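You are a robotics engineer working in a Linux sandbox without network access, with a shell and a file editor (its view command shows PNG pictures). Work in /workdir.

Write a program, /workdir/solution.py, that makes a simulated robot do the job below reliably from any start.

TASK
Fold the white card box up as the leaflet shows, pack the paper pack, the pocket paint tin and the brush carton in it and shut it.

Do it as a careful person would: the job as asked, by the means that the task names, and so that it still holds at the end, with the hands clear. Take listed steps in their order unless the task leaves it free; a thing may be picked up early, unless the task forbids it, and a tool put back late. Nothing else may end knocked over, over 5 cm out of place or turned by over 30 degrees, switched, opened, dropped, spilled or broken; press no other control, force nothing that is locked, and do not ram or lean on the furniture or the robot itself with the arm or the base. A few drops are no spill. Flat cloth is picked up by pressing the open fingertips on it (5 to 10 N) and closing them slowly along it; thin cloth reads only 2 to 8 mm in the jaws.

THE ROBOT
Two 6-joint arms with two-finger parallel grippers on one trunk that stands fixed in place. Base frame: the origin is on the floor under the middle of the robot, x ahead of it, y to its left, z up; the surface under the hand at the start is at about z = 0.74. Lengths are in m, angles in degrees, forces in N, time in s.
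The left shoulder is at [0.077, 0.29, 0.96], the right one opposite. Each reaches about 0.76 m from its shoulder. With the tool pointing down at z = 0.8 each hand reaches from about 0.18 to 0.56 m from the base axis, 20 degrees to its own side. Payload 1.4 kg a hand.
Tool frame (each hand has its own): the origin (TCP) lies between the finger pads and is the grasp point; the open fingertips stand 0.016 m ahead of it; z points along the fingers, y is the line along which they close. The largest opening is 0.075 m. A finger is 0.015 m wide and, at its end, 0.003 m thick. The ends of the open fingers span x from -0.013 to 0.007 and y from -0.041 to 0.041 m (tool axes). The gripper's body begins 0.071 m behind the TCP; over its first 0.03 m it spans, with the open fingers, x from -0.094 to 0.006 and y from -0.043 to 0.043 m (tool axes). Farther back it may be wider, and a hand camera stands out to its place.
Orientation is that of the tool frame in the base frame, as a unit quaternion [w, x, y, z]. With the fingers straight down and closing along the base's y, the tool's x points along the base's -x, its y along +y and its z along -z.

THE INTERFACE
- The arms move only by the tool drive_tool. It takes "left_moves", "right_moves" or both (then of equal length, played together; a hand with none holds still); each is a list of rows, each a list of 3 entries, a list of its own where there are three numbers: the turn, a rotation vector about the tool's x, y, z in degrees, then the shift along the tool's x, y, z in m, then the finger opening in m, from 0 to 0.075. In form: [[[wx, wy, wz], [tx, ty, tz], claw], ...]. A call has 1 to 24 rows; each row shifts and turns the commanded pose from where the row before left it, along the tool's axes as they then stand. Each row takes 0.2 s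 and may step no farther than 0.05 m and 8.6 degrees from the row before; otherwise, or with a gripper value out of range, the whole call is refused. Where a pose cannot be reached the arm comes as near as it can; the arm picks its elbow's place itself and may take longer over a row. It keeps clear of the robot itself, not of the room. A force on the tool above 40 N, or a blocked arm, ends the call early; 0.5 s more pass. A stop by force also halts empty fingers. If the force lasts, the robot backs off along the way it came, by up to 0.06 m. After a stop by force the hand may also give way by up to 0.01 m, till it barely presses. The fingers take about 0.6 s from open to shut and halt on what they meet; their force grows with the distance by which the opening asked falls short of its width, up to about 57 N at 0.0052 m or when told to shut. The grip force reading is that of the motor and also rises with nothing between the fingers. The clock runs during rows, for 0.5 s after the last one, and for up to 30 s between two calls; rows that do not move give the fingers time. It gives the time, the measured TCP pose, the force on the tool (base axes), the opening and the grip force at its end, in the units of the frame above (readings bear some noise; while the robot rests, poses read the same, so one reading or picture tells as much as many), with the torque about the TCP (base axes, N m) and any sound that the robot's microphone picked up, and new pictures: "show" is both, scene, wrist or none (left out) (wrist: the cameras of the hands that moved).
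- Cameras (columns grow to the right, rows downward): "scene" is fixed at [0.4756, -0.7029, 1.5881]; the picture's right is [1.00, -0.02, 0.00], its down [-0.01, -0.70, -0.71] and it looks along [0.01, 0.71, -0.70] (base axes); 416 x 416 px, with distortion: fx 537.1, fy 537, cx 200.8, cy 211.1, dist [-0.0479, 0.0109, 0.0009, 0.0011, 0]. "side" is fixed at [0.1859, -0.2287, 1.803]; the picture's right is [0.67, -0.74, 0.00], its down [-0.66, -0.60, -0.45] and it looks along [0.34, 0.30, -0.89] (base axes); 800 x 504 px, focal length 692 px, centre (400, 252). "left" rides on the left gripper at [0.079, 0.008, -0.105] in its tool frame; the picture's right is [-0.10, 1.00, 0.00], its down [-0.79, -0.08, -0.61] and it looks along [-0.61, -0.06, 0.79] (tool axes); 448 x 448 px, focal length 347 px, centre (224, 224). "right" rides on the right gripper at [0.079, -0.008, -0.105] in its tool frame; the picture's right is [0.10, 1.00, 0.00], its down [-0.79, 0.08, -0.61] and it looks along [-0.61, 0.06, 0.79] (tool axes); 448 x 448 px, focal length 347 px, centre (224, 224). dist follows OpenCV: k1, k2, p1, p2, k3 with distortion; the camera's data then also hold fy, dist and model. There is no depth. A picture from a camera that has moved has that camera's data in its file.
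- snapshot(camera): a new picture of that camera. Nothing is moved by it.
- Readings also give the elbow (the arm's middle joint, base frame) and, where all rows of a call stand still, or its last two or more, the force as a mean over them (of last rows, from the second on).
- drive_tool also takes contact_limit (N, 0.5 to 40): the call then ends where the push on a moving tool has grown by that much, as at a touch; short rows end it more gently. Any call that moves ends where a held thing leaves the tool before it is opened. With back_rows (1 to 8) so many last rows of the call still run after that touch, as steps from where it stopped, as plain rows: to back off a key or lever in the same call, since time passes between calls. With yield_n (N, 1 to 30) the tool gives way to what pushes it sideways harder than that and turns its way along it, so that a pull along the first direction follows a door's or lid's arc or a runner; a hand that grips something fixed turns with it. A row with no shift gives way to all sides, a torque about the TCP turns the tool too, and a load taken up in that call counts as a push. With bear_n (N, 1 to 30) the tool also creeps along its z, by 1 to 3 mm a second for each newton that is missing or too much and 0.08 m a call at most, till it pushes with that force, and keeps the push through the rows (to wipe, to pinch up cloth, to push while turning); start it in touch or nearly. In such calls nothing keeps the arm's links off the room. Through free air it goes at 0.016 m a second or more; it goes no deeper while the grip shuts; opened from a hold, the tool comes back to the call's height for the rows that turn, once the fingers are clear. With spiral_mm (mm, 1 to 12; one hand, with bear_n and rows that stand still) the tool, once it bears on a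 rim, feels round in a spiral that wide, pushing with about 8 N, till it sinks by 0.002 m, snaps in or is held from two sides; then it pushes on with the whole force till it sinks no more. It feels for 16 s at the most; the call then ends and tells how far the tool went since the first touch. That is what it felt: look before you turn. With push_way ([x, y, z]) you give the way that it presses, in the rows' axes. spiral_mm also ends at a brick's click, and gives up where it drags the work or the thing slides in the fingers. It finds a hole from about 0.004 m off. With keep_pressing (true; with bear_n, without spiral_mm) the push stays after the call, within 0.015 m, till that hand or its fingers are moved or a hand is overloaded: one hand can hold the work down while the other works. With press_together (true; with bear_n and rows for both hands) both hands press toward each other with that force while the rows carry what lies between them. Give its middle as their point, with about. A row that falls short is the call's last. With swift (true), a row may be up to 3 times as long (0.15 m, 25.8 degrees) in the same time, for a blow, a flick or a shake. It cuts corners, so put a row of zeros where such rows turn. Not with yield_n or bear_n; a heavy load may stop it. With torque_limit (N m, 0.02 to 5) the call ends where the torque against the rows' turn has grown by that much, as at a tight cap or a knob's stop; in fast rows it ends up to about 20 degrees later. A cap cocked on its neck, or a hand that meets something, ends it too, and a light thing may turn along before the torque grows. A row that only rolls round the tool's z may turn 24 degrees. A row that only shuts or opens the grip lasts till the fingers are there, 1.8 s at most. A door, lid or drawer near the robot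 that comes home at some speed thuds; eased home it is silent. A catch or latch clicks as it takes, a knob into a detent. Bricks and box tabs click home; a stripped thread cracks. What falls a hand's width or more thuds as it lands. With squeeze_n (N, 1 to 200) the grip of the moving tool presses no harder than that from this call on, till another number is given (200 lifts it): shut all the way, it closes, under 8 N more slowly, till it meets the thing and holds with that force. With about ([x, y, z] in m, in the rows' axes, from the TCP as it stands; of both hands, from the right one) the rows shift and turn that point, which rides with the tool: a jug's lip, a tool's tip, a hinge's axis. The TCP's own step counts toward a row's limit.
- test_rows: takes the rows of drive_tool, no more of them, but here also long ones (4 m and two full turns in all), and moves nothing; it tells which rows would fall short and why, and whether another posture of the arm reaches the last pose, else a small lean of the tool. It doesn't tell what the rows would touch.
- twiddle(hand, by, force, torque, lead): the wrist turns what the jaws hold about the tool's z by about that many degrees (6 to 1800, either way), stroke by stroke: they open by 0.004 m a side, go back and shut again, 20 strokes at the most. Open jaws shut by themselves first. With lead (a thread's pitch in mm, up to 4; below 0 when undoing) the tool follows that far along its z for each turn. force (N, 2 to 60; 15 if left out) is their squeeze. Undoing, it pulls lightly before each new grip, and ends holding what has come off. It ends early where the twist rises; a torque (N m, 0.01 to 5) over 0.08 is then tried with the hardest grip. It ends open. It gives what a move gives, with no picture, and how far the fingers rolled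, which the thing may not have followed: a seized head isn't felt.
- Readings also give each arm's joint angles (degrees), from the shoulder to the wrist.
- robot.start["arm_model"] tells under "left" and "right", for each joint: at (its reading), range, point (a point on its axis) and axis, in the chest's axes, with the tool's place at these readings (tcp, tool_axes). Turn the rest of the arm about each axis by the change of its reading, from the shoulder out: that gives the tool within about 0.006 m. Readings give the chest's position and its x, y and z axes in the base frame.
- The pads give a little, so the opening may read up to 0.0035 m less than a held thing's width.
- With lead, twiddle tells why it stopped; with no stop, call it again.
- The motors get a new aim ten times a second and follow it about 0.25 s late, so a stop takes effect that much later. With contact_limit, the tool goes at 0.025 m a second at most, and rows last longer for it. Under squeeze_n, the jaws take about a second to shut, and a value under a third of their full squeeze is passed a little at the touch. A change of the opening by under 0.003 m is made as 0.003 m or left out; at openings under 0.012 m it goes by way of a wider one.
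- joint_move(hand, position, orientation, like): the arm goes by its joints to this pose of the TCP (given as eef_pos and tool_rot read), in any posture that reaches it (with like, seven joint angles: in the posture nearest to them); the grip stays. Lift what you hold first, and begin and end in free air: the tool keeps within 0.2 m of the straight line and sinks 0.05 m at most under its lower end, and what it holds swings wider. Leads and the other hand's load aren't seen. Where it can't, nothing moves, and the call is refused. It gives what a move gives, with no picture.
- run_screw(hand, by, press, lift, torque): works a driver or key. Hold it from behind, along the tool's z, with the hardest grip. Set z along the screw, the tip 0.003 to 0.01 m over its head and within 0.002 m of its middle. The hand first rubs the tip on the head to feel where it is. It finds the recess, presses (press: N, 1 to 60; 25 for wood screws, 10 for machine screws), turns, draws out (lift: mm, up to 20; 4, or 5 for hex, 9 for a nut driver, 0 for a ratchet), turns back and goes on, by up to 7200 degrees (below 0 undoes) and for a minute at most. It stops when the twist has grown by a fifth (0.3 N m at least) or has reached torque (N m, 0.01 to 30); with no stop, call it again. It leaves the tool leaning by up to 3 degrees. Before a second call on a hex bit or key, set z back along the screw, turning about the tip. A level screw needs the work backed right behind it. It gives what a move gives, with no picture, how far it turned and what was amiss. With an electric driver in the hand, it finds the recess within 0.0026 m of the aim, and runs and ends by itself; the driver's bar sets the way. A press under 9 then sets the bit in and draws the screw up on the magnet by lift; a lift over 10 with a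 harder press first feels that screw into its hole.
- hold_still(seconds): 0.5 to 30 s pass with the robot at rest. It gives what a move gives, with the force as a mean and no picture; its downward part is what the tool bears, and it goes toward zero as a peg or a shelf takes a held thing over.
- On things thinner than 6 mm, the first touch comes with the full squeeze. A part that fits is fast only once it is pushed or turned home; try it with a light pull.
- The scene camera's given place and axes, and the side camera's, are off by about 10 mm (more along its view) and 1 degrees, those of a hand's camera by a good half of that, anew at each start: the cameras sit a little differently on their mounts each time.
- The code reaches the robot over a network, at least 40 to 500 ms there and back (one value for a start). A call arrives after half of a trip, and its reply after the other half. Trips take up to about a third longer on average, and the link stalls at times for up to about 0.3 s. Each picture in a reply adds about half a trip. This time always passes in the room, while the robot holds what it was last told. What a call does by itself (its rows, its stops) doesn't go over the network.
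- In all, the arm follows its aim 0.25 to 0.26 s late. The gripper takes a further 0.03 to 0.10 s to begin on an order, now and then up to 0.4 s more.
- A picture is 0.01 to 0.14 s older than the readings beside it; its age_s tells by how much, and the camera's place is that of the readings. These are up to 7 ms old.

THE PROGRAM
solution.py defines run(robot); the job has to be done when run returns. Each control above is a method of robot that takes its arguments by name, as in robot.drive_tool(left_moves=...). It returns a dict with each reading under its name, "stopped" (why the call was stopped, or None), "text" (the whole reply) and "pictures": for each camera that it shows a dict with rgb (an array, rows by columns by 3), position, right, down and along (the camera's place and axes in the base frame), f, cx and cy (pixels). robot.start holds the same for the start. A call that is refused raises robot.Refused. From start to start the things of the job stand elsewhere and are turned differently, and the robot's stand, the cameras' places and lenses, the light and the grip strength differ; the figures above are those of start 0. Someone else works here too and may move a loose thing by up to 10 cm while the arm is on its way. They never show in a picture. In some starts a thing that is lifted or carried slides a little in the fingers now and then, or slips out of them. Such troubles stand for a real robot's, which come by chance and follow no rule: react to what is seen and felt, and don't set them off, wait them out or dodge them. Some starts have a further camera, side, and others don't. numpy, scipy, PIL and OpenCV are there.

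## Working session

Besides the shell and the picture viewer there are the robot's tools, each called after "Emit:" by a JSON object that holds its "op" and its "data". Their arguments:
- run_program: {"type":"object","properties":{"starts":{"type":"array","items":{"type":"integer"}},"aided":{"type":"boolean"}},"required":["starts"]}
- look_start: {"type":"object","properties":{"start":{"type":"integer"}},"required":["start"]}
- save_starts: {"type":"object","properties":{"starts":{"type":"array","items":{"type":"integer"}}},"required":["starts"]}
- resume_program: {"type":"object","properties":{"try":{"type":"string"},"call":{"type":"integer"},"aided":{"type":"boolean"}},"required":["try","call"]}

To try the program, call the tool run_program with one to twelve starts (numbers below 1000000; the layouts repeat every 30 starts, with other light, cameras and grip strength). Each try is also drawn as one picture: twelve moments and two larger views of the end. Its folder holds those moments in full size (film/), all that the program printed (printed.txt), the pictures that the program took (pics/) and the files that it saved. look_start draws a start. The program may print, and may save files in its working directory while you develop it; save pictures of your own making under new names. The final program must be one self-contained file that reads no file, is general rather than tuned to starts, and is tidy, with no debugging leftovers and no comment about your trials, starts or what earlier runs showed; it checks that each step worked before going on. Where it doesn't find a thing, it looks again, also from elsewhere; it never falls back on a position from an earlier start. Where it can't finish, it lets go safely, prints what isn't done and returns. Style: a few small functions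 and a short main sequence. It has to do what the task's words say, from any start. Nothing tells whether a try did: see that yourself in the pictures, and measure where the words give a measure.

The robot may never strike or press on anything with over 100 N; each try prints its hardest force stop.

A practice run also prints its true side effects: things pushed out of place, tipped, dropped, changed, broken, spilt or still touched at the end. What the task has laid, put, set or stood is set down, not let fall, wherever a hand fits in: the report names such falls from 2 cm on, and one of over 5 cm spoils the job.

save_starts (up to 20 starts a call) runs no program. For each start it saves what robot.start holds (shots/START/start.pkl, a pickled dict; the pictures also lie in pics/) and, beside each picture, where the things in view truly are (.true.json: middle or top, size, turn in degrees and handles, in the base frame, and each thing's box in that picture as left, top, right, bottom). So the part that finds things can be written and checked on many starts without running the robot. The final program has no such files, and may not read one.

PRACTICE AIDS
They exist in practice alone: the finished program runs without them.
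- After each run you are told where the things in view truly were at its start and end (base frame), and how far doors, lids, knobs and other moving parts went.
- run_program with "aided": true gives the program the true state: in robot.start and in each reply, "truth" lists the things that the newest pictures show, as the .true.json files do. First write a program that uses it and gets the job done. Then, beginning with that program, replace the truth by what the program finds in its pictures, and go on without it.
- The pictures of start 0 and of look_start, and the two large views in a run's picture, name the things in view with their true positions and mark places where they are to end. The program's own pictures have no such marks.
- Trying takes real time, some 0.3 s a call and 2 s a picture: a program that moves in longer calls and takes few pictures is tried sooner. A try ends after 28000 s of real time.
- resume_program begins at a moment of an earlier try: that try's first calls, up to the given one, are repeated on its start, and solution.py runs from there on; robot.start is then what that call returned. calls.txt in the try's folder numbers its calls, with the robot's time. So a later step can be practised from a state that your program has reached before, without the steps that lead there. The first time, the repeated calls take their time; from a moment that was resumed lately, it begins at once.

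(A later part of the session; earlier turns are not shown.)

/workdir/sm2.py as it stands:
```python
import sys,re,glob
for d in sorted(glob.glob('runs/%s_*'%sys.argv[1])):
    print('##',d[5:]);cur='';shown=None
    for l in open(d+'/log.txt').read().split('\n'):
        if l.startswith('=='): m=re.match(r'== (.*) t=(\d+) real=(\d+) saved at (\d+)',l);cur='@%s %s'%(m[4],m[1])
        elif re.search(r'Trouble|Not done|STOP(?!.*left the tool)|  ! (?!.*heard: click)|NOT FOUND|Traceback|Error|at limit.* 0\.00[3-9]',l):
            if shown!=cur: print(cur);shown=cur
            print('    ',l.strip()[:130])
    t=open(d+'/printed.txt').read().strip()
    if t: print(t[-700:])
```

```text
truly, at the start (base frame, m): white card box middle [0.427, 0.237, 0.741], turned -1.0 degrees; paper pack middle [0.522, -0.031, 0.748], turned 60.0 degrees; white card box inside top [0.427, 0.239, 0.743], turned -1.0 degrees; pocket paint tin middle [0.375, -0.078, 0.749], turned -45.0 degrees; brush carton middle [0.656, -0.03, 0.748], turned 82.0 degrees; white card box left back ear middle [0.316, 0.34, 0.741], turned to 0.0 degrees (shut 90.0, open 0.0); white card box left side middle [0.315, 0.238, 0.741], turned to 0.0 degrees (shut 90.0, open 0.0); white card box back wall middle [0.428, 0.339, 0.741], turned to -0.0 degrees (shut 90.0, open 0.0); white card box left lid wing middle [0.328, 0.44, 0.741], turned to 0.0 degrees (shut 90.0, open 0.0); white card box lid middle [0.429, 0.436, 0.741], turned to 0.0 degrees (shut 90.0, open 0.0); white card box left front ear middle [0.314, 0.136, 0.741], turned to -0.0 degrees (shut 90.0, open 0.0); white card box front wall middle [0.426, 0.136, 0.741], turned to -0.0 degrees (shut 90.0, open 0.0); white card box right back ear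 middle [0.539, 0.337, 0.741], turned to 0.0 degrees (shut 90.0, open 0.0); white card box right side middle [0.538, 0.236, 0.741], turned to 0.0 degrees (shut 90.0, open 0.0); white card box wall top middle [0.425, 0.107, 0.741], turned to -0.0 degrees (shut 90.0, open 0.0); white card box right lid wing middle [0.53, 0.438, 0.741], turned to 0.0 degrees (shut 90.0, open 0.0)
truly, at the end (base frame, m): white card box middle [0.411, 0.154, 0.741], turned -1.0 degrees; paper pack middle [0.387, 0.189, 0.751], turned -1.0 degrees; white card box inside top [0.411, 0.155, 0.743], turned -1.0 degrees; pocket paint tin middle [0.389, 0.127, 0.752], turned 0.0 degrees; brush carton middle [0.46, 0.157, 0.751], turned -91.0 degrees; white card box left back ear middle [0.353, 0.227, 0.767], turned to 91.0 degrees (shut 90.0, open 0.0); white card box back wall middle [0.412, 0.231, 0.767], turned to 87.7 degrees (shut 90.0, open 0.0); brass thumb nut middle [0.369, 0.75, 0.746], turned -90.0 degrees; white card box left lid wing middle [0.328, 0.159, 0.771], turned to 87.9 degrees (shut 90.0, open 0.0); white card box left side middle [0.324, 0.155, 0.767], turned to 89.7 degrees (shut 90.0, open 0.0); white card box lid middle [0.411, 0.161, 0.79], turned to 93.5 degrees (shut 90.0, open 0.0); white card box right back ear middle [0.471, 0.225, 0.767], turned to 91.1 degrees (shut 90.0, open 0.0); brass thumb nut middle [0.369, 0.81, 0.746], turned -90.0 degrees; white page block middle [0.534, 0.716, 0.801], turned 0.0 degrees
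truly, parts that move: white card box left back ear turns from 90 (shut) to 0 (open) degrees: 0 at the start, -1.6 to 160.3 on the way, 91 at the end; white card box left side turns from 90 (shut) to 0 (open) degrees: 0 at the start, 0 to 135.1 on the way, 89.7 at the end; white card box back wall turns from 90 (shut) to 0 (open) degrees: -0 at the start, -1.2 to 90.5 on the way, 87.7 at the end; white card box left lid wing turns from 90 (shut) to 0 (open) degrees: 0 at the start, 0 to 149.5 on the way, 87.9 at the end; white card box lid turns from 90 (shut) to 0 (open) degrees: 0 at the start, -0.8 to 94.9 on the way, 93.5 at the end; white card box left front ear turns from 90 (shut) to 0 (open) degrees: -0 at the start, -1.6 to 153.3 on the way, 89.6 at the end; white card box front wall turns from 90 (shut) to 0 (open) degrees: -0 at the start, -0.9 to 91.2 on the way, 89.5 at the end; white card box right back ear turns from 90 (shut) to 0 (open) degrees: 0 at the start, -8.8 to 166.7 on the way, 91.1 at the end

start 224: the program ran to its end; ended at 1238 s after 668 calls; force stops 0; side effects: none; picture: runs/119_start224/film.png
truly, at the start (base frame, m): white card box middle [0.503, 0.073, 0.741], turned 23.0 degrees; paper pack middle [0.725, -0.118, 0.748], turned -118.0 degrees; white card box inside top [0.503, 0.074, 0.743], turned 23.0 degrees; pocket paint tin middle [0.46, -0.169, 0.749], turned 161.0 degrees; brush carton middle [0.605, -0.226, 0.748], turned 26.0 degrees; white card box left back ear middle [0.361, 0.123, 0.741], turned to 0.0 degrees (shut 90.0, open 0.0); white card box left side middle [0.4, 0.029, 0.741], turned to 0.0 degrees (shut 90.0, open 0.0); white card box left lid wing middle [0.332, 0.219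, 0.741], turned to 0.0 degrees (shut 90.0, open 0.0); white card box back wall middle [0.464, 0.166, 0.741], turned to -0.0 degrees (shut 90.0, open 0.0); white card box left front ear middle [0.44, -0.065, 0.741], turned to -0.0 degrees (shut 90.0, open 0.0); white card box lid middle [0.427, 0.256, 0.741], turned to -0.0 degrees (shut 90.0, open 0.0); white card box front wall middle [0.543, -0.021, 0.741], turned to -0.0 degrees (shut 90.0, open 0.0); white card box wall top middle [0.554, -0.047, 0.741], turned to -0.0 degrees (shut 90.0, open 0.0); white card box lid flap middle [0.391, 0.34, 0.741], turned to 0.0 degrees (shut 90.0, open 0.0); white card box right back ear middle [0.567, 0.209, 0.741], turned to 0.0 degrees (shut 90.0, open 0.0); white card box right side middle [0.606, 0.116, 0.741], turned to 0.0 degrees (shut 90.0, open 0.0)
truly, at the end (base frame, m): white card box middle [0.418, 0.199, 0.742], turned -2.0 degrees; paper pack middle [0.725, -0.118, 0.748], turned -118.0 degrees; white card box inside top [0.418, 0.2, 0.743], turned -2.0 degrees; pocket paint tin middle [0.46, -0.169, 0.749], turned 161.0 degrees; brush carton middle [0.605, -0.226, 0.748], turned 26.0 degrees; white card box left lid wing middle [0.341, 0.402, 0.761], turned to 88.7 degrees (shut 90.0, open 0.0); white card box lid flap middle [0.426, 0.479, 0.759], turned to 58.3 degrees (shut 90.0, open 0.0); white card box lid middle [0.423, 0.397, 0.741], turned to 0.2 degrees (shut 90.0, open 0.0); white card box left back ear middle [0.361, 0.275, 0.767], turned to 86.4 degrees (shut 90.0, open 0.0); brass thumb nut middle [0.419, 0.6, 0.746], turned -90.0 degrees; brass thumb nut middle [0.419, 0.66, 0.746], turned -90.0 degrees; white card box back wall middle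 [0.421, 0.301, 0.742], turned to -0.2 degrees (shut 90.0, open 0.0); white card box left side middle [0.331, 0.201, 0.767], turned to 90.2 degrees (shut 90.0, open 0.0); white card box right lid wing middle [0.506, 0.398, 0.761], turned to 88.7 degrees (shut 90.0, open 0.0); white card box right back ear middle [0.479, 0.27, 0.767], turned to 90.9 degrees (shut 90.0, open 0.0); white page block middle [0.584, 0.566, 0.801], turned 0.0 degrees
truly, parts that move: white card box left back ear turns from 90 (shut) to 0 (open) degrees: 0 at the start, -3.1 to 159.9 on the way, 86.4 at the end; white card box left side turns from 90 (shut) to 0 (open) degrees: 0 at the start, 0 to 136 on the way, 90.2 at the end; white card box left lid wing turns from 90 (shut) to 0 (open) degrees: 0 at the start, 0 to 154.1 on the way, 88.7 at the end; white card box back wall turns from 90 (shut) to 0 (open) degrees: -0 at the start, -1.4 to 1.6 on the way, -0.2 at the end; white card box left front ear turns from 90 (shut) to 0 (open) degrees: -0 at the start, -3.1 to 154.8 on the way, 89.6 at the end; white card box lid turns from 90 (shut) to 0 (open) degrees: -0 at the start, -0.6 to 0.5 on the way, 0.2 at the end; white card box front wall turns from 90 (shut) to 0 (open) degrees: -0 at the start, -0.7 to 92 on the way, 89.5 at the end; white card box wall top turns from 90 (shut) to 0 (open) degrees: -0 at the start, -5.5 to 86.6 on the way, 82.5 at the end

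start 225: the program ran to its end; ended at 1375 s after 616 calls; force stops 0; side effects: none; picture: runs/119_start225/film.png
truly, at the start (base frame, m): white card box middle [0.421, 0.217, 0.741], turned 12.0 degrees; paper pack middle [0.533, -0.022, 0.748], turned 112.0 degrees; white card box inside top [0.421, 0.218, 0.743], turned 12.0 degrees; pocket paint tin middle [0.349, -0.106, 0.749], turned 116.0 degrees; brush carton middle [0.568, -0.179, 0.748], turned -114.0 degrees; white card box left side middle [0.312, 0.193, 0.741], turned to 0.0 degrees (shut 90.0, open 0.0); white card box left back ear middle [0.291, 0.292, 0.741], turned to 0.0 degrees (shut 90.0, open 0.0); white card box back wall middle [0.4, 0.316, 0.741], turned to -0.0 degrees (shut 90.0, open 0.0); white card box left front ear middle [0.334, 0.093, 0.741], turned to -0.0 degrees (shut 90.0, open 0.0); white card box left lid wing middle [0.28, 0.392, 0.741], turned to 0.0 degrees (shut 90.0, open 0.0); white card box front wall middle [0.443, 0.117, 0.741], turned to -0.0 degrees (shut 90.0, open 0.0); white card box inner wall middle [0.455, 0.062, 0.741], turned to -0.0 degrees (shut 90.0, open 0.0); white card box lid middle [0.379, 0.41, 0.741], turned to -0.0 degrees (shut 90.0, open 0.0); white card box wall top middle [0.449, 0.089, 0.741], turned to -0.0 degrees (shut 90.0, open 0.0); white card box right side middle [0.53, 0.24, 0.741], turned to 0.0 degrees (shut 90.0, open 0.0); white card box right back ear middle [0.509, 0.339, 0.741], turned to 0.0 degrees (shut 90.0, open 0.0)
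truly, at the end (base frame, m): white card box middle [0.398, 0.156, 0.741], turned 1.0 degrees; paper pack middle [0.375, 0.191, 0.751], turned 1.0 degrees; white card box inside top [0.398, 0.157, 0.743], turned 1.0 degrees; pocket paint tin middle [0.377, 0.131, 0.752], turned 1.0 degrees; brush carton middle [0.446, 0.16, 0.751], turned 91.0 degrees; white card box left back ear middle [0.338, 0.227, 0.767], turned to 90.5 degrees (shut 90.0, open 0.0); white card box back wall middle [0.397, 0.233, 0.767], turned to 87.8 degrees (shut 90.0, open 0.0); white card box left lid wing middle [0.315, 0.159, 0.769], turned to 88.5 degrees (shut 90.0, open 0.0); white card box left side middle [0.311, 0.154, 0.767], turned to 89.7 degrees (shut 90.0, open 0.0); brass thumb nut middle [0.369, 0.75, 0.746], turned -90.0 degrees; white card box right back ear middle [0.455, 0.23, 0.767], turned to 89.9 degrees (shut 90.0, open 0.0); white card box lid middle [0.398, 0.162, 0.788], turned to 94.8 degrees (shut 90.0, open 0.0)
truly, parts that move: white card box left side turns from 90 (shut) to 0 (open) degrees: 0 at the start, 0 to 137.4 on the way, 89.7 at the end; white card box left back ear turns from 90 (shut) to 0 (open) degrees: 0 at the start, -5.8 to 160.1 on the way, 90.5 at the end; white card box back wall turns from 90 (shut) to 0 (open) degrees: -0 at the start, -1.2 to 90.6 on the way, 87.8 at the end; white card box left front ear turns from 90 (shut) to 0 (open) degrees: -0 at the start, -5.8 to 153.5 on the way, 89.6 at the end; white card box left lid wing turns from 90 (shut) to 0 (open) degrees: 0 at the start, 0 to 151.6 on the way, 88.5 at the end; white card box front wall turns from 90 (shut) to 0 (open) degrees: -0 at the start, -0.8 to 91.4 on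 the way, 89.6 at the end; white card box inner wall turns from 90 (shut) to 0 (open) degrees: -0 at the start, -0 to 124.5 on the way, 101.7 at the end; white card box lid turns from 90 (shut) to 0 (open) degrees: -0 at the start, -1.2 to 94.8 on the way, 94.8 at the end

start 226: the program ran to its end; ended at 1201 s after 666 calls; force stops 0; side effects: none; picture: runs/119_start226/film.png
truly, at the start (base frame, m): white card box middle [0.461, 0.295, 0.741], turned -6.0 degrees; paper pack middle [0.568, 0.052, 0.748], turned 112.0 degrees; white card box inside top [0.461, 0.297, 0.743], turned -6.0 degrees; pocket paint tin middle [0.41, -0.063, 0.749], turned 175.0 degrees; brush carton middle [0.525, -0.169, 0.748], turned -87.0 degrees; white card box left front ear middle [0.34, 0.204, 0.741], turned to -0.0 degrees (shut 90.0, open 0.0); white card box left side middle [0.35, 0.306, 0.741], turned to 0.0 degrees (shut 90.0, open 0.0); white card box wall top middle [0.448, 0.165, 0.741], turned to -0.0 degrees (shut 90.0, open 0.0); white card box inner wall middle [0.445, 0.138, 0.741], turned to 0.0 degrees (shut 90.0, open 0.0); white card box front wall middle [0.451, 0.194, 0.741], turned to -0.0 degrees (shut 90.0, open 0.0); white card box left back ear middle [0.36, 0.407, 0.741], turned to 0.0 degrees (shut 90.0, open 0.0); white card box right front ear middle [0.562, 0.182, 0.741], turned to -0.0 degrees (shut 90.0, open 0.0); white card box back wall middle [0.471, 0.396, 0.741], turned to -0.0 degrees (shut 90.0, open 0.0); white card box right side middle [0.572, 0.284, 0.741], turned to 0.0 degrees (shut 90.0, open 0.0); white card box left lid wing middle [0.38, 0.505, 0.741], turned to 0.0 degrees (shut 90.0, open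 0.0); white card box right back ear middle [0.582, 0.385, 0.741], turned to 0.0 degrees (shut 90.0, open 0.0)
truly, at the end (base frame, m): white card box middle [0.423, 0.148, 0.741], turned 0.0 degrees; pocket paint tin middle [0.402, 0.121, 0.752], turned -180.0 degrees; brush carton middle [0.473, 0.15, 0.751], turned 90.0 degrees; white card box left back ear middle [0.364, 0.221, 0.767], turned to 89.7 degrees (shut 90.0, open 0.0); white card box back wall middle [0.423, 0.226, 0.767], turned to 87.5 degrees (shut 90.0, open 0.0); white card box left lid wing middle [0.34, 0.152, 0.772], turned to 87.9 degrees (shut 90.0, open 0.0); white card box left side middle [0.336, 0.148, 0.767], turned to 89.5 degrees (shut 90.0, open 0.0); white page block middle [0.484, 0.716, 0.801], turned 0.0 degrees; white card box right back ear middle [0.482, 0.221, 0.767], turned to 89.7 degrees (shut 90.0, open 0.0); white card box lid middle [0.423, 0.155, 0.791], turned to 92.7 degrees (shut 90.0, open 0.0); blue divider middle [0.49, 0.761, 0.801], turned 0.0 degrees
truly, parts that move: white card box left front ear turns from 90 (shut) to 0 (open) degrees: -0 at the start, -2 to 154.2 on the way, 89.6 at the end; white card box left side turns from 90 (shut) to 0 (open) degrees: 0 at the start, 0 to 135.3 on the way, 89.5 at the end; white card box wall top turns from 90 (shut) to 0 (open) degrees: -0 at the start, -0.1 to 89.8 on the way, 84 at the end; white card box inner wall turns from 90 (shut) to 0 (open) degrees: 0 at the start, 0 to 122.5 on the way, 95.1 at the end; white card box front wall turns from 90 (shut) to 0 (open) degrees: -0 at the start, -2 to 91 on the way, 89.5 at the end; white card box left back ear turns from 90 (shut) to 0 (open) degrees: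 0 at the start, -2 to 160.1 on the way, 89.7 at the end; white card box right front ear turns from 90 (shut) to 0 (open) degrees: -0 at the start, -11.9 to 155.7 on the way, 89.6 at the end; white card box back wall turns from 90 (shut) to 0 (open) degrees: -0 at the start, -1.2 to 90.5 on the way, 87.5 at the end

start 227: the program ran to its end; ended at 1158 s after 628 calls; force stops 0; side effects: none; picture: runs/119_start227/film.png
truly, at the start (base frame, m): white card box middle [0.52, 0.152, 0.741], turned 15.0 degrees; paper pack middle [0.694, -0.084, 0.748], turned -22.0 degrees; white card box inside top [0.52, 0.153, 0.743], turned 15.0 degrees; pocket paint tin middle [0.362, -0.041, 0.749], turned 110.0 degrees; brush carton middle [0.5, -0.11, 0.748], turned -145.0 degrees; white card box left back ear middle [0.386, 0.221, 0.741], turned to 0.0 degrees (shut 90.0, open 0.0); white card box left side middle [0.412, 0.123, 0.741], turned to 0.0 degrees (shut 90.0, open 0.0); white card box left lid wing middle [0.371, 0.32, 0.741], turned to 0.0 degrees (shut 90.0, open 0.0); white card box back wall middle [0.494, 0.25, 0.741], turned to -0.0 degrees (shut 90.0, open 0.0); white card box left front ear middle [0.439, 0.024, 0.741], turned to -0.0 degrees (shut 90.0, open 0.0); white card box lid middle [0.469, 0.343, 0.741], turned to 0.0 degrees (shut 90.0, open 0.0); white card box front wall middle [0.546, 0.053, 0.741], turned to -0.0 degrees (shut 90.0, open 0.0); white card box wall top middle [0.554, 0.026, 0.741], turned to -0.0 degrees (shut 90.0, open 0.0); white card box right back ear middle [0.602, 0.278, 0.741], turned to 0.0 degrees (shut 90.0, open 0.0); white card box lid flap middle [0.445, 0.432, 0.741], turned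 to 0.0 degrees (shut 90.0, open 0.0); white card box right side middle [0.628, 0.18, 0.741], turned to 0.0 degrees (shut 90.0, open 0.0)
truly, at the end (base frame, m): white card box middle [0.411, 0.159, 0.741], turned -1.0 degrees; pocket paint tin middle [0.386, 0.136, 0.752], turned -1.0 degrees; brush carton middle [0.461, 0.164, 0.751], turned 88.0 degrees; white card box left back ear middle [0.354, 0.233, 0.767], turned to 90.3 degrees (shut 90.0, open 0.0); brass thumb nut middle [0.369, 0.7, 0.746], turned -90.0 degrees; white card box back wall middle [0.412, 0.237, 0.767], turned to 87.6 degrees (shut 90.0, open 0.0); white card box left lid wing middle [0.328, 0.164, 0.772], turned to 87.9 degrees (shut 90.0, open 0.0); white card box left side middle [0.324, 0.16, 0.767], turned to 89.7 degrees (shut 90.0, open 0.0); brass thumb nut middle [0.369, 0.76, 0.746], turned -90.0 degrees; white card box lid middle [0.411, 0.166, 0.792], turned to 92.4 degrees (shut 90.0, open 0.0); white card box right back ear middle [0.471, 0.231, 0.767], turned to 90.5 degrees (shut 90.0, open 0.0); white page block middle [0.534, 0.666, 0.801], turned 0.0 degrees; blue divider middle [0.54, 0.711, 0.801], turned 0.0 degrees
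truly, parts that move: white card box left back ear turns from 90 (shut) to 0 (open) degrees: 0 at the start, -3.5 to 160.3 on the way, 90.3 at the end; white card box left side turns from 90 (shut) to 0 (open) degrees: 0 at the start, 0 to 136.2 on the way, 89.7 at the end; white card box left lid wing turns from 90 (shut) to 0 (open) degrees: 0 at the start, 0 to 150.9 on the way, 87.9 at the end; white card box back wall turns from 90 (shut) to 0 (open) degrees: -0 at the start, -1.4 to 90.5 on the way, 87.6 at the end; white card box left front ear turns from 90 (shut) to 0 (open) degrees: -0 at the start, -3.5 to 153.4 on the way, 89.6 at the end; white card box lid turns from 90 (shut) to 0 (open) degrees: 0 at the start, -1 to 95 on the way, 92.4 at the end; white card box front wall turns from 90 (shut) to 0 (open) degrees: -0 at the start, -1.9 to 91.8 on the way, 89.5 at the end; white card box wall top turns from 90 (shut) to 0 (open) degrees: -0 at the start, -0.1 to 84.8 on the way, 79.5 at the end

start 228: the program ran to its end; ended at 1126 s after 622 calls; force stops 0; side effects: none; picture: runs/119_start228/film.png
truly, at the start (base frame, m): white card box middle [0.425, 0.081, 0.741], turned 0.0 degrees; paper pack middle [0.293, -0.107, 0.748], turned 147.0 degrees; white card box inside top [0.425, 0.083, 0.743], turned 0.0 degrees; pocket paint tin middle [0.311, -0.222, 0.749], turned -162.0 degrees; brush carton middle [0.585, -0.137, 0.748], turned -134.0 degrees; white card box left side middle [0.313, 0.081, 0.741], turned to 0.0 degrees (shut 90.0, open 0.0); white card box left back ear middle [0.313, 0.182, 0.741], turned to 0.0 degrees (shut 90.0, open 0.0); white card box left front ear middle [0.313, -0.021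, 0.741], turned to -0.0 degrees (shut 90.0, open 0.0); white card box inner wall middle [0.425, -0.077, 0.741], turned to -0.0 degrees (shut 90.0, open 0.0); white card box back wall middle [0.424, 0.183, 0.741], turned to -0.0 degrees (shut 90.0, open 0.0); white card box wall top middle [0.425, -0.049, 0.741], turned to -0.0 degrees (shut 90.0, open 0.0); white card box front wall middle [0.425, -0.02, 0.741], turned to -0.0 degrees (shut 90.0, open 0.0); white card box left lid wing middle [0.323, 0.283, 0.741], turned to 0.0 degrees (shut 90.0, open 0.0); white card box lid middle [0.424, 0.28, 0.741], turned to 0.0 degrees (shut 90.0, open 0.0); white card box right side middle [0.536, 0.082, 0.741], turned to 0.0 degrees (shut 90.0, open 0.0); white card box right back ear middle [0.536, 0.183, 0.741], turned to 0.0 degrees (shut 90.0, open 0.0)
truly, at the end (base frame, m): white card box middle [0.419, 0.151, 0.741], turned 0.0 degrees; paper pack middle [0.395, 0.184, 0.751], turned -179.0 degrees; white card box inside top [0.419, 0.153, 0.743], turned 0.0 degrees; pocket paint tin middle [0.399, 0.124, 0.752], turned -179.0 degrees; brush carton middle [0.47, 0.154, 0.751], turned 90.0 degrees; brass thumb nut middle [0.319, 0.7, 0.746], turned -90.0 degrees; white card box left back ear middle [0.36, 0.225, 0.767], turned to 89.8 degrees (shut 90.0, open 0.0); white page block middle [0.484, 0.666, 0.801], turned 0.0 degrees; white card box back wall middle [0.419, 0.229, 0.767], turned to 87.6 degrees (shut 90.0, open 0.0); brass thumb nut middle [0.319, 0.76, 0.746], turned -90.0 degrees; white card box left lid wing middle [0.336, 0.156, 0.77], turned to 89.3 degrees (shut 90.0, open 0.0); blue divider middle [0.49, 0.711, 0.801], turned 0.0 degrees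; white card box left side middle [0.332, 0.151, 0.767], turned to 89.7 degrees (shut 90.0, open 0.0); white card box right back ear middle [0.477, 0.225, 0.767], turned to 89.8 degrees (shut 90.0, open 0.0); white card box lid middle [0.419, 0.158, 0.789], turned to 94.1 degrees (shut 90.0, open 0.0); slotted block middle [0.484, 0.71, 0.753], turned -90.0 degrees
truly, parts that move: white card box left side turns from 90 (shut) to 0 (open) degrees: 0 at the start, 0 to 136.9 on the way, 89.7 at the end; white card box left back ear turns from 90 (shut) to 0 (open) degrees: 0 at the start, -4.7 to 160.1 on the way, 89.8 at the end; white card box left front ear turns from 90 (shut) to 0 (open) degrees: -0 at the start, -4.8 to 153.8 on the way, 89.6 at the end; white card box inner wall turns from 90 (shut) to 0 (open) degrees: -0 at the start, -0 to 122.3 on the way, 95.7 at the end; white card box back wall turns from 90 (shut) to 0 (open) degrees: -0 at the start, -1.3 to 90.5 on the way, 87.6 at the end; white card box wall top turns from 90 (shut) to 0 (open) degrees: -0 at the start, -0 to 88.6 on the way, 83.4 at the end; white card box front wall turns from 90 (shut) to 0 (open) degrees: -0 at the start, -1.3 to 91 on the way, 89.5 at the end; white card box left lid wing turns from 90 (shut) to 0 (open) degrees: 0 at the start, 0 to 154.3 on the way, 89.3 at the end

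start 229: the program ran to its end; ended at 1192 s after 642 calls; force stops 0; side effects: none; picture: runs/119_start229/film.png
truly, at the start (base frame, m): white card box middle [0.344, 0.161, 0.741], turned 6.0 degrees; paper pack middle [0.638, -0.14, 0.748], turned -94.0 degrees; white card box inside top [0.344, 0.163, 0.743], turned 6.0 degrees; pocket paint tin middle [0.47, -0.088, 0.749], turned -112.0 degrees; brush carton middle [0.314, -0.107, 0.748], turned 122.0 degrees; white card box left side middle [0.233, 0.15, 0.741], turned to -0.0 degrees (shut 90.0, open 0.0); white card box front wall middle [0.355, 0.06, 0.741], turned to -0.0 degrees (shut 90.0, open 0.0); white card box left front ear middle [0.244, 0.048, 0.741], turned to -0.0 degrees (shut 90.0, open 0.0); white card box wall top middle [0.358, 0.032, 0.741], turned to -0.0 degrees (shut 90.0, open 0.0); white card box inner wall middle [0.361, 0.004, 0.741], turned to -0.0 degrees (shut 90.0, open 0.0); white card box back wall middle [0.334, 0.263, 0.741], turned to -0.0 degrees (shut 90.0, open 0.0); white card box left back ear middle [0.223, 0.25, 0.741], turned to 0.0 degrees (shut 90.0, open 0.0); white card box right side middle [0.455, 0.173, 0.741], turned to -0.0 degrees (shut 90.0, open 0.0); white card box right front ear middle [0.466, 0.071, 0.741], turned to -0.0 degrees (shut 90.0, open 0.0); white card box right back ear middle [0.445, 0.274, 0.741], turned to 0.0 degrees (shut 90.0, open 0.0); white card box lid middle [0.324, 0.358, 0.741], turned to -0.0 degrees (shut 90.0, open 0.0)
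truly, at the end (base frame, m): white card box middle [0.414, 0.148, 0.741], turned 0.0 degrees; paper pack middle [0.39, 0.181, 0.751], turned 179.0 degrees; pocket paint tin middle [0.392, 0.122, 0.752], turned 180.0 degrees; brush carton middle [0.463, 0.155, 0.751], turned -90.0 degrees; white card box left back ear middle [0.356, 0.222, 0.767], turned to 89.5 degrees (shut 90.0, open 0.0); white page block middle [0.484, 0.666, 0.801], turned 0.0 degrees; white card box back wall middle [0.415, 0.226, 0.767], turned to 87.9 degrees (shut 90.0, open 0.0); white card box left lid wing middle [0.332, 0.153, 0.769], turned to 88.3 degrees (shut 90.0, open 0.0); white card box left side middle [0.328, 0.148, 0.767], turned to 89.6 degrees (shut 90.0, open 0.0); blue divider middle [0.49, 0.711, 0.801], turned 0.0 degrees; white card box right back ear middle [0.473, 0.221, 0.767], turned to 89.8 degrees (shut 90.0, open 0.0); white card box lid middle [0.414, 0.155, 0.788], turned to 94.7 degrees (shut 90.0, open 0.0); slotted block middle [0.484, 0.71, 0.753], turned -90.0 degrees; brown page block middle [0.484, 0.754, 0.801], turned 0.0 degrees
truly, parts that move: white card box left side turns from 90 (shut) to 0 (open) degrees: -0 at the start, -0 to 135 on the way, 89.6 at the end; white card box front wall turns from 90 (shut) to 0 (open) degrees: -0 at the start, -0.4 to 91.7 on the way, 89.5 at the end; white card box left front ear turns from 90 (shut) to 0 (open) degrees: -0 at the start, -1.4 to 154.5 on the way, 89.6 at the end; white card box wall top turns from 90 (shut) to 0 (open) degrees: -0 at the start, -0.1 to 90.6 on the way, 83.9 at the end; white card box inner wall turns from 90 (shut) to 0 (open) degrees: -0 at the start, -0 to 122.8 on the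 way, 95.3 at the end; white card box back wall turns from 90 (shut) to 0 (open) degrees: -0 at the start, -1.6 to 90.5 on the way, 87.9 at the end; white card box left back ear turns from 90 (shut) to 0 (open) degrees: 0 at the start, -1.3 to 160 on the way, 89.5 at the end; white card box right side turns from 90 (shut) to 0 (open) degrees: -0 at the start, -0 to 140.4 on the way, 89.7 at the end

start 230: the program ran to its end; ended at 1274 s after 648 calls; force stops 0; side effects: none; picture: runs/119_start230/film.png
truly, at the start (base frame, m): white card box middle [0.508, 0.093, 0.741], turned 24.0 degrees; paper pack middle [0.612, -0.276, 0.748], turned -148.0 degrees; white card box inside top [0.508, 0.094, 0.743], turned 24.0 degrees; pocket paint tin middle [0.476, -0.137, 0.749], turned 144.0 degrees; brush carton middle [0.649, -0.147, 0.748], turned 102.0 degrees; white card box left back ear middle [0.366, 0.14, 0.741], turned to 0.0 degrees (shut 90.0, open 0.0); white card box left lid wing middle [0.335, 0.236, 0.741], turned to 0.0 degrees (shut 90.0, open 0.0); white card box back wall middle [0.467, 0.186, 0.741], turned to -0.0 degrees (shut 90.0, open 0.0); white card box left side middle [0.406, 0.048, 0.741], turned to 0.0 degrees (shut 90.0, open 0.0); white card box lid middle [0.429, 0.274, 0.741], turned to -0.0 degrees (shut 90.0, open 0.0); white card box left front ear middle [0.448, -0.046, 0.741], turned to -0.0 degrees (shut 90.0, open 0.0); white card box lid flap middle [0.391, 0.358, 0.741], turned to 0.0 degrees (shut 90.0, open 0.0); white card box right back ear middle [0.57, 0.23, 0.741], turned to 0.0 degrees (shut 90.0, open 0.0); white card box right lid wing middle [0.52, 0.318, 0.741], turned to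 0.0 degrees (shut 90.0, open 0.0); white card box front wall middle [0.549, -0.001, 0.741], turned to -0.0 degrees (shut 90.0, open 0.0); white card box right side middle [0.611, 0.137, 0.741], turned to -0.0 degrees (shut 90.0, open 0.0)
truly, at the end (base frame, m): white card box middle [0.422, 0.148, 0.741], turned 4.0 degrees; paper pack middle [0.401, 0.183, 0.751], turned -177.0 degrees; pocket paint tin middle [0.403, 0.122, 0.752], turned -177.0 degrees; brush carton middle [0.472, 0.149, 0.751], turned -87.0 degrees; brass thumb nut middle [0.419, 0.65, 0.746], turned -90.0 degrees; white card box left back ear middle [0.359, 0.218, 0.767], turned to 89.6 degrees (shut 90.0, open 0.0); white card box back wall middle [0.417, 0.225, 0.767], turned to 89.8 degrees (shut 90.0, open 0.0); brass thumb nut middle [0.419, 0.71, 0.746], turned -90.0 degrees; white card box left lid wing middle [0.34, 0.146, 0.769], turned to 91.0 degrees (shut 90.0, open 0.0); white card box left side middle [0.335, 0.143, 0.767], turned to 89.5 degrees (shut 90.0, open 0.0); white card box right back ear middle [0.476, 0.225, 0.767], turned to 89.6 degrees (shut 90.0, open 0.0); white card box lid middle [0.422, 0.153, 0.788], turned to 92.8 degrees (shut 90.0, open 0.0); white page block middle [0.584, 0.616, 0.801], turned 0.0 degrees
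truly, parts that move: white card box left back ear turns from 90 (shut) to 0 (open) degrees: 0 at the start, -0.5 to 160.4 on the way, 89.6 at the end; white card box left lid wing turns from 90 (shut) to 0 (open) degrees: 0 at the start, 0 to 157.6 on the way, 91 at the end; white card box back wall turns from 90 (shut) to 0 (open) degrees: -0 at the start, -1.1 to 90.5 on the way, 89.8 at the end; white card box left side turns from 90 (shut) to 0 (open) degrees: 0 at the start, 0 to 132.8 on the way, 89.5 at the end; white card box lid turns from 90 (shut) to 0 (open) degrees: -0 at the start, -0.6 to 92.8 on the way, 92.8 at the end; white card box left front ear turns from 90 (shut) to 0 (open) degrees: -0 at the start, -1.4 to 154 on the way, 89.6 at the end; white card box lid flap turns from 90 (shut) to 0 (open) degrees: 0 at the start, 0 to 108.9 on the way, 87.3 at the end; white card box right back ear turns from 90 (shut) to 0 (open) degrees: 0 at the start, -14.8 to 165.3 on the way, 89.6 at the end

start 231: the program ran to its end; ended at 1195 s after 607 calls; force stops 0; side effects: none; picture: runs/119_start231/film.png
truly, at the start (base frame, m): white card box middle [0.487, 0.139, 0.741], turned -24.0 degrees; paper pack middle [0.445, -0.105, 0.748], turned -115.0 degrees; white card box inside top [0.488, 0.14, 0.743], turned -24.0 degrees; pocket paint tin middle [0.484, -0.224, 0.749], turned -152.0 degrees; brush carton middle [0.341, -0.138, 0.748], turned 56.0 degrees; white card box left front ear middle [0.344, 0.09, 0.741], turned to -0.0 degrees (shut 90.0, open 0.0); white card box left side middle [0.385, 0.184, 0.741], turned to 0.0 degrees (shut 90.0, open 0.0); white card box front wall middle [0.446, 0.046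, 0.741], turned to -0.0 degrees (shut 90.0, open 0.0); white card box wall top middle [0.434, 0.02, 0.741], turned to -0.0 degrees (shut 90.0, open 0.0); white card box inner wall middle [0.423, -0.006, 0.741], turned to 0.0 degrees (shut 90.0, open 0.0); white card box left back ear middle [0.426, 0.276, 0.741], turned to 0.0 degrees (shut 90.0, open 0.0); white card box back wall middle [0.528, 0.232, 0.741], turned to -0.0 degrees (shut 90.0, open 0.0); white card box right front ear middle [0.548, 0.0, 0.741], turned to -0.0 degrees (shut 90.0, open 0.0); white card box right side middle [0.589, 0.094, 0.741], turned to 0.0 degrees (shut 90.0, open 0.0); white card box left lid wing middle [0.476, 0.364, 0.741], turned to 0.0 degrees (shut 90.0, open 0.0); white card box right back ear middle [0.63, 0.186, 0.741], turned to 0.0 degrees (shut 90.0, open 0.0)
truly, at the end (base frame, m): white card box middle [0.402, 0.152, 0.741], turned 2.0 degrees; paper pack middle [0.375, 0.187, 0.751], turned -179.0 degrees; white card box inside top [0.402, 0.154, 0.743], turned 2.0 degrees; pocket paint tin middle [0.377, 0.126, 0.752], turned -178.0 degrees; brush carton middle [0.449, 0.153, 0.751], turned -89.0 degrees; brass thumb nut middle [0.369, 0.65, 0.746], turned -90.0 degrees; white card box left back ear middle [0.341, 0.224, 0.767], turned to 90.1 degrees (shut 90.0, open 0.0); brass thumb nut middle [0.369, 0.71, 0.746], turned -90.0 degrees; white card box back wall middle [0.4, 0.23, 0.767], turned to 87.6 degrees (shut 90.0, open 0.0); white card box left lid wing middle [0.319, 0.154, 0.772], turned to 88.7 degrees (shut 90.0, open 0.0); white page block middle [0.534, 0.616, 0.801], turned 0.0 degrees; white card box left side middle [0.315, 0.15, 0.767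], turned to 89.7 degrees (shut 90.0, open 0.0); white card box right back ear middle [0.458, 0.227, 0.767], turned to 90.1 degrees (shut 90.0, open 0.0); white card box lid middle [0.402, 0.159, 0.791], turned to 93.1 degrees (shut 90.0, open 0.0); blue divider middle [0.54, 0.661, 0.801], turned 0.0 degrees; brown page block middle [0.534, 0.704, 0.801], turned 0.0 degrees
truly, parts that move: white card box left front ear turns from 90 (shut) to 0 (open) degrees: -0 at the start, -6.8 to 153.4 on the way, 89.6 at the end; white card box left side turns from 90 (shut) to 0 (open) degrees: 0 at the start, 0 to 137.8 on the way, 89.7 at the end; white card box front wall turns from 90 (shut) to 0 (open) degrees: -0 at the start, -0.5 to 91.3 on the way, 89.5 at the end; white card box wall top turns from 90 (shut) to 0 (open) degrees: -0 at the start, -0.2 to 85.8 on the way, 79.8 at the end; white card box inner wall turns from 90 (shut) to 0 (open) degrees: 0 at the start, 0 to 123.8 on the way, 99.3 at the end; white card box left back ear turns from 90 (shut) to 0 (open) degrees: 0 at the start, -6.7 to 160.3 on the way, 90.1 at the end; white card box back wall turns from 90 (shut) to 0 (open) degrees: -0 at the start, -1.3 to 90.5 on the way, 87.6 at the end; white card box right front ear turns from 90 (shut) to 0 (open) degrees: -0 at the start, -12.8 to 151.9 on the way, 89.6 at the end
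```

```bash
cd /workdir && python3 sm2.py 119; echo; cat runs/119_start224/log.txt | tail -40
```

```text
## 119_start217
@17 make room for folding
     STOP 42 stopped in row 6 (left hand): the force on the tool passed its limit at 40 N (the readings are from after the
## 119_start218
## 119_start222
## 119_start223
## 119_start224
@291 roll in the front wall
     Trouble: the inner wall did not roll in
@538 pack the paper pack
     552 paper pack NOT FOUND 716 -118 63 score 0.52 | 9 -0 -1 z8 t0
     562 paper pack NOT FOUND 716 -116 63 score 0.53 | 9 -2 -1 z8 t0
     564 paper pack NOT FOUND 716 -116 63 score 0.52 | 9 -2 -1 z8 t0
     578 paper pack NOT FOUND 706 -90 150 score 0.54 | 19 -28 -88 z8 t0
     584 paper pack NOT FOUND 710 -114 63 score 0.54 | 15 -4 -1 z8 t0
     Trouble: the paper pack is not to be seen
     602 paper pack NOT FOUND 716 -116 63 score 0.51 | 9 -2 -1 z8 t0
     604 paper pack NOT FOUND 716 -116 63 score 0.51 | 9 -2 -1 z8 t0
     618 paper pack NOT FOUND 706 -90 150 score 0.63 | 19 -28 -88 z8 t0
     624 paper pack NOT FOUND 710 -114 63 score 0.54 | 15 -4 -1 z8 t0
     Trouble: the paper pack is not to be seen
     642 paper pack NOT FOUND 716 -116 63 score 0.52 | 9 -2 -1 z8 t0
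     644 paper pack NOT FOUND 716 -116 63 score 0.52 | 9 -2 -1 z8 t0
     658 paper pack NOT FOUND 706 -90 150 score 0.56 | 19 -28 -88 z8 t0
     664 paper pack NOT FOUND 710 -114 63 score 0.53 | 15 -4 -1 z8 t0
     Trouble: the paper pack is not to be seen
     Not done: pack the paper pack, pack the paint tin, pack the brush carton, shut the box
## 119_start225
## 119_start226
## 119_start227
## 119_start228
## 119_start229
## 119_start230
## 119_start231

481 see RW 30/30 at 395 191 -3  | 10 2 -0 t0
484 pinched 16 gf50 l(81,216,34)F(1,1,-5)g2 LW=89 RW=89 | 10 3 -0 t0
486 bent 130 l(67,214,26)F(12,4,-13)g2 RW=130 | 12 3 -1 t0
491 see RW 71/72 at 401 194 -5  | 10 1 -0 t0
495 crushed 22 gf0 l(39,205,-4)F(-3,-1,-18)g23 RW=159 | 10 1 -0 t0
501 see RW 88/89 at 401 194 -4  | 10 1 -1 t0
504 see flap 0/0 at 400 194 -4  | 11 1 -1 t0
507 see flap 0/0 at 399 194 -4  | 12 1 -1 t0
  prise 70/68 gf9 z-0 lean 23 g48/49 gf0 [13.6] guess 3
516 see flap 13/14 at 400 194 -4  | 11 2 -1 t0
  prise 74/68 gf7 z-1 lean 21 g62/49 gf8 [54.0] guess 26
525 see flap 24/23 at 400 194 -4  | 11 3 -1 t0
528 pinched 13 gf11 l(-25,268,29)F(1,-0,1)g3 flap=88 RW=89 | 10 1 -0 t0
530 bent 108 l(-26,259,28)F(1,1,1)g3 flap=106 | 10 1 -0 t0
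535 see flap 58/59 at 400 192 -4  | 10 3 0 t0
538 see at 395 184 -4  | 11 3 -0 t0
== pack the paper pack t=945 real=984 saved at 538
542 see L 88/89 at 397 183 -3  | 9 4 -1 t0
545 pinched 23 gf50 l(-86,29,28)F(1,-0,2)g2 top=82 flap=58 inner=97 | 8 5 0 t1
546 carried l(-76,39,27)F(-0,1,5)g2  | 21 16 1 t0
549 see L 87/90 at 407 195 -2  | 11 4 -0 t0
552 paper pack NOT FOUND 716 -118 63 score 0.52 | 9 -0 -1 z8 t0
562 paper pack NOT FOUND 716 -116 63 score 0.53 | 9 -2 -1 z8 t0
564 paper pack NOT FOUND 716 -116 63 score 0.52 | 9 -2 -1 z8 t0
578 paper pack NOT FOUND 706 -90 150 score 0.54 | 19 -28 -88 z8 t0
584 paper pack NOT FOUND 710 -114 63 score 0.54 | 15 -4 -1 z8 t0
Trouble: the paper pack is not to be seen
594 see at 409 194 -1  | 9 5 -1 t0
602 paper pack NOT FOUND 716 -116 63 score 0.51 | 9 -2 -1 z8 t0
604 paper pack NOT FOUND 716 -116 63 score 0.51 | 9 -2 -1 z8 t0
618 paper pack NOT FOUND 706 -90 150 score 0.63 | 19 -28 -88 z8 t0
624 paper pack NOT FOUND 710 -114 63 score 0.54 | 15 -4 -1 z8 t0
Trouble: the paper pack is not to be seen
634 see at 409 194 -1  | 9 5 -1 t0
642 paper pack NOT FOUND 716 -116 63 score 0.52 | 9 -2 -1 z8 t0
644 paper pack NOT FOUND 716 -116 63 score 0.52 | 9 -2 -1 z8 t0
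658 paper pack NOT FOUND 706 -90 150 score 0.56 | 19 -28 -88 z8 t0
664 paper pack NOT FOUND 710 -114 63 score 0.53 | 15 -4 -1 z8 t0
Trouble: the paper pack is not to be seen
Not done: pack the paper pack, pack the paint tin, pack the brush carton, shut the box
```

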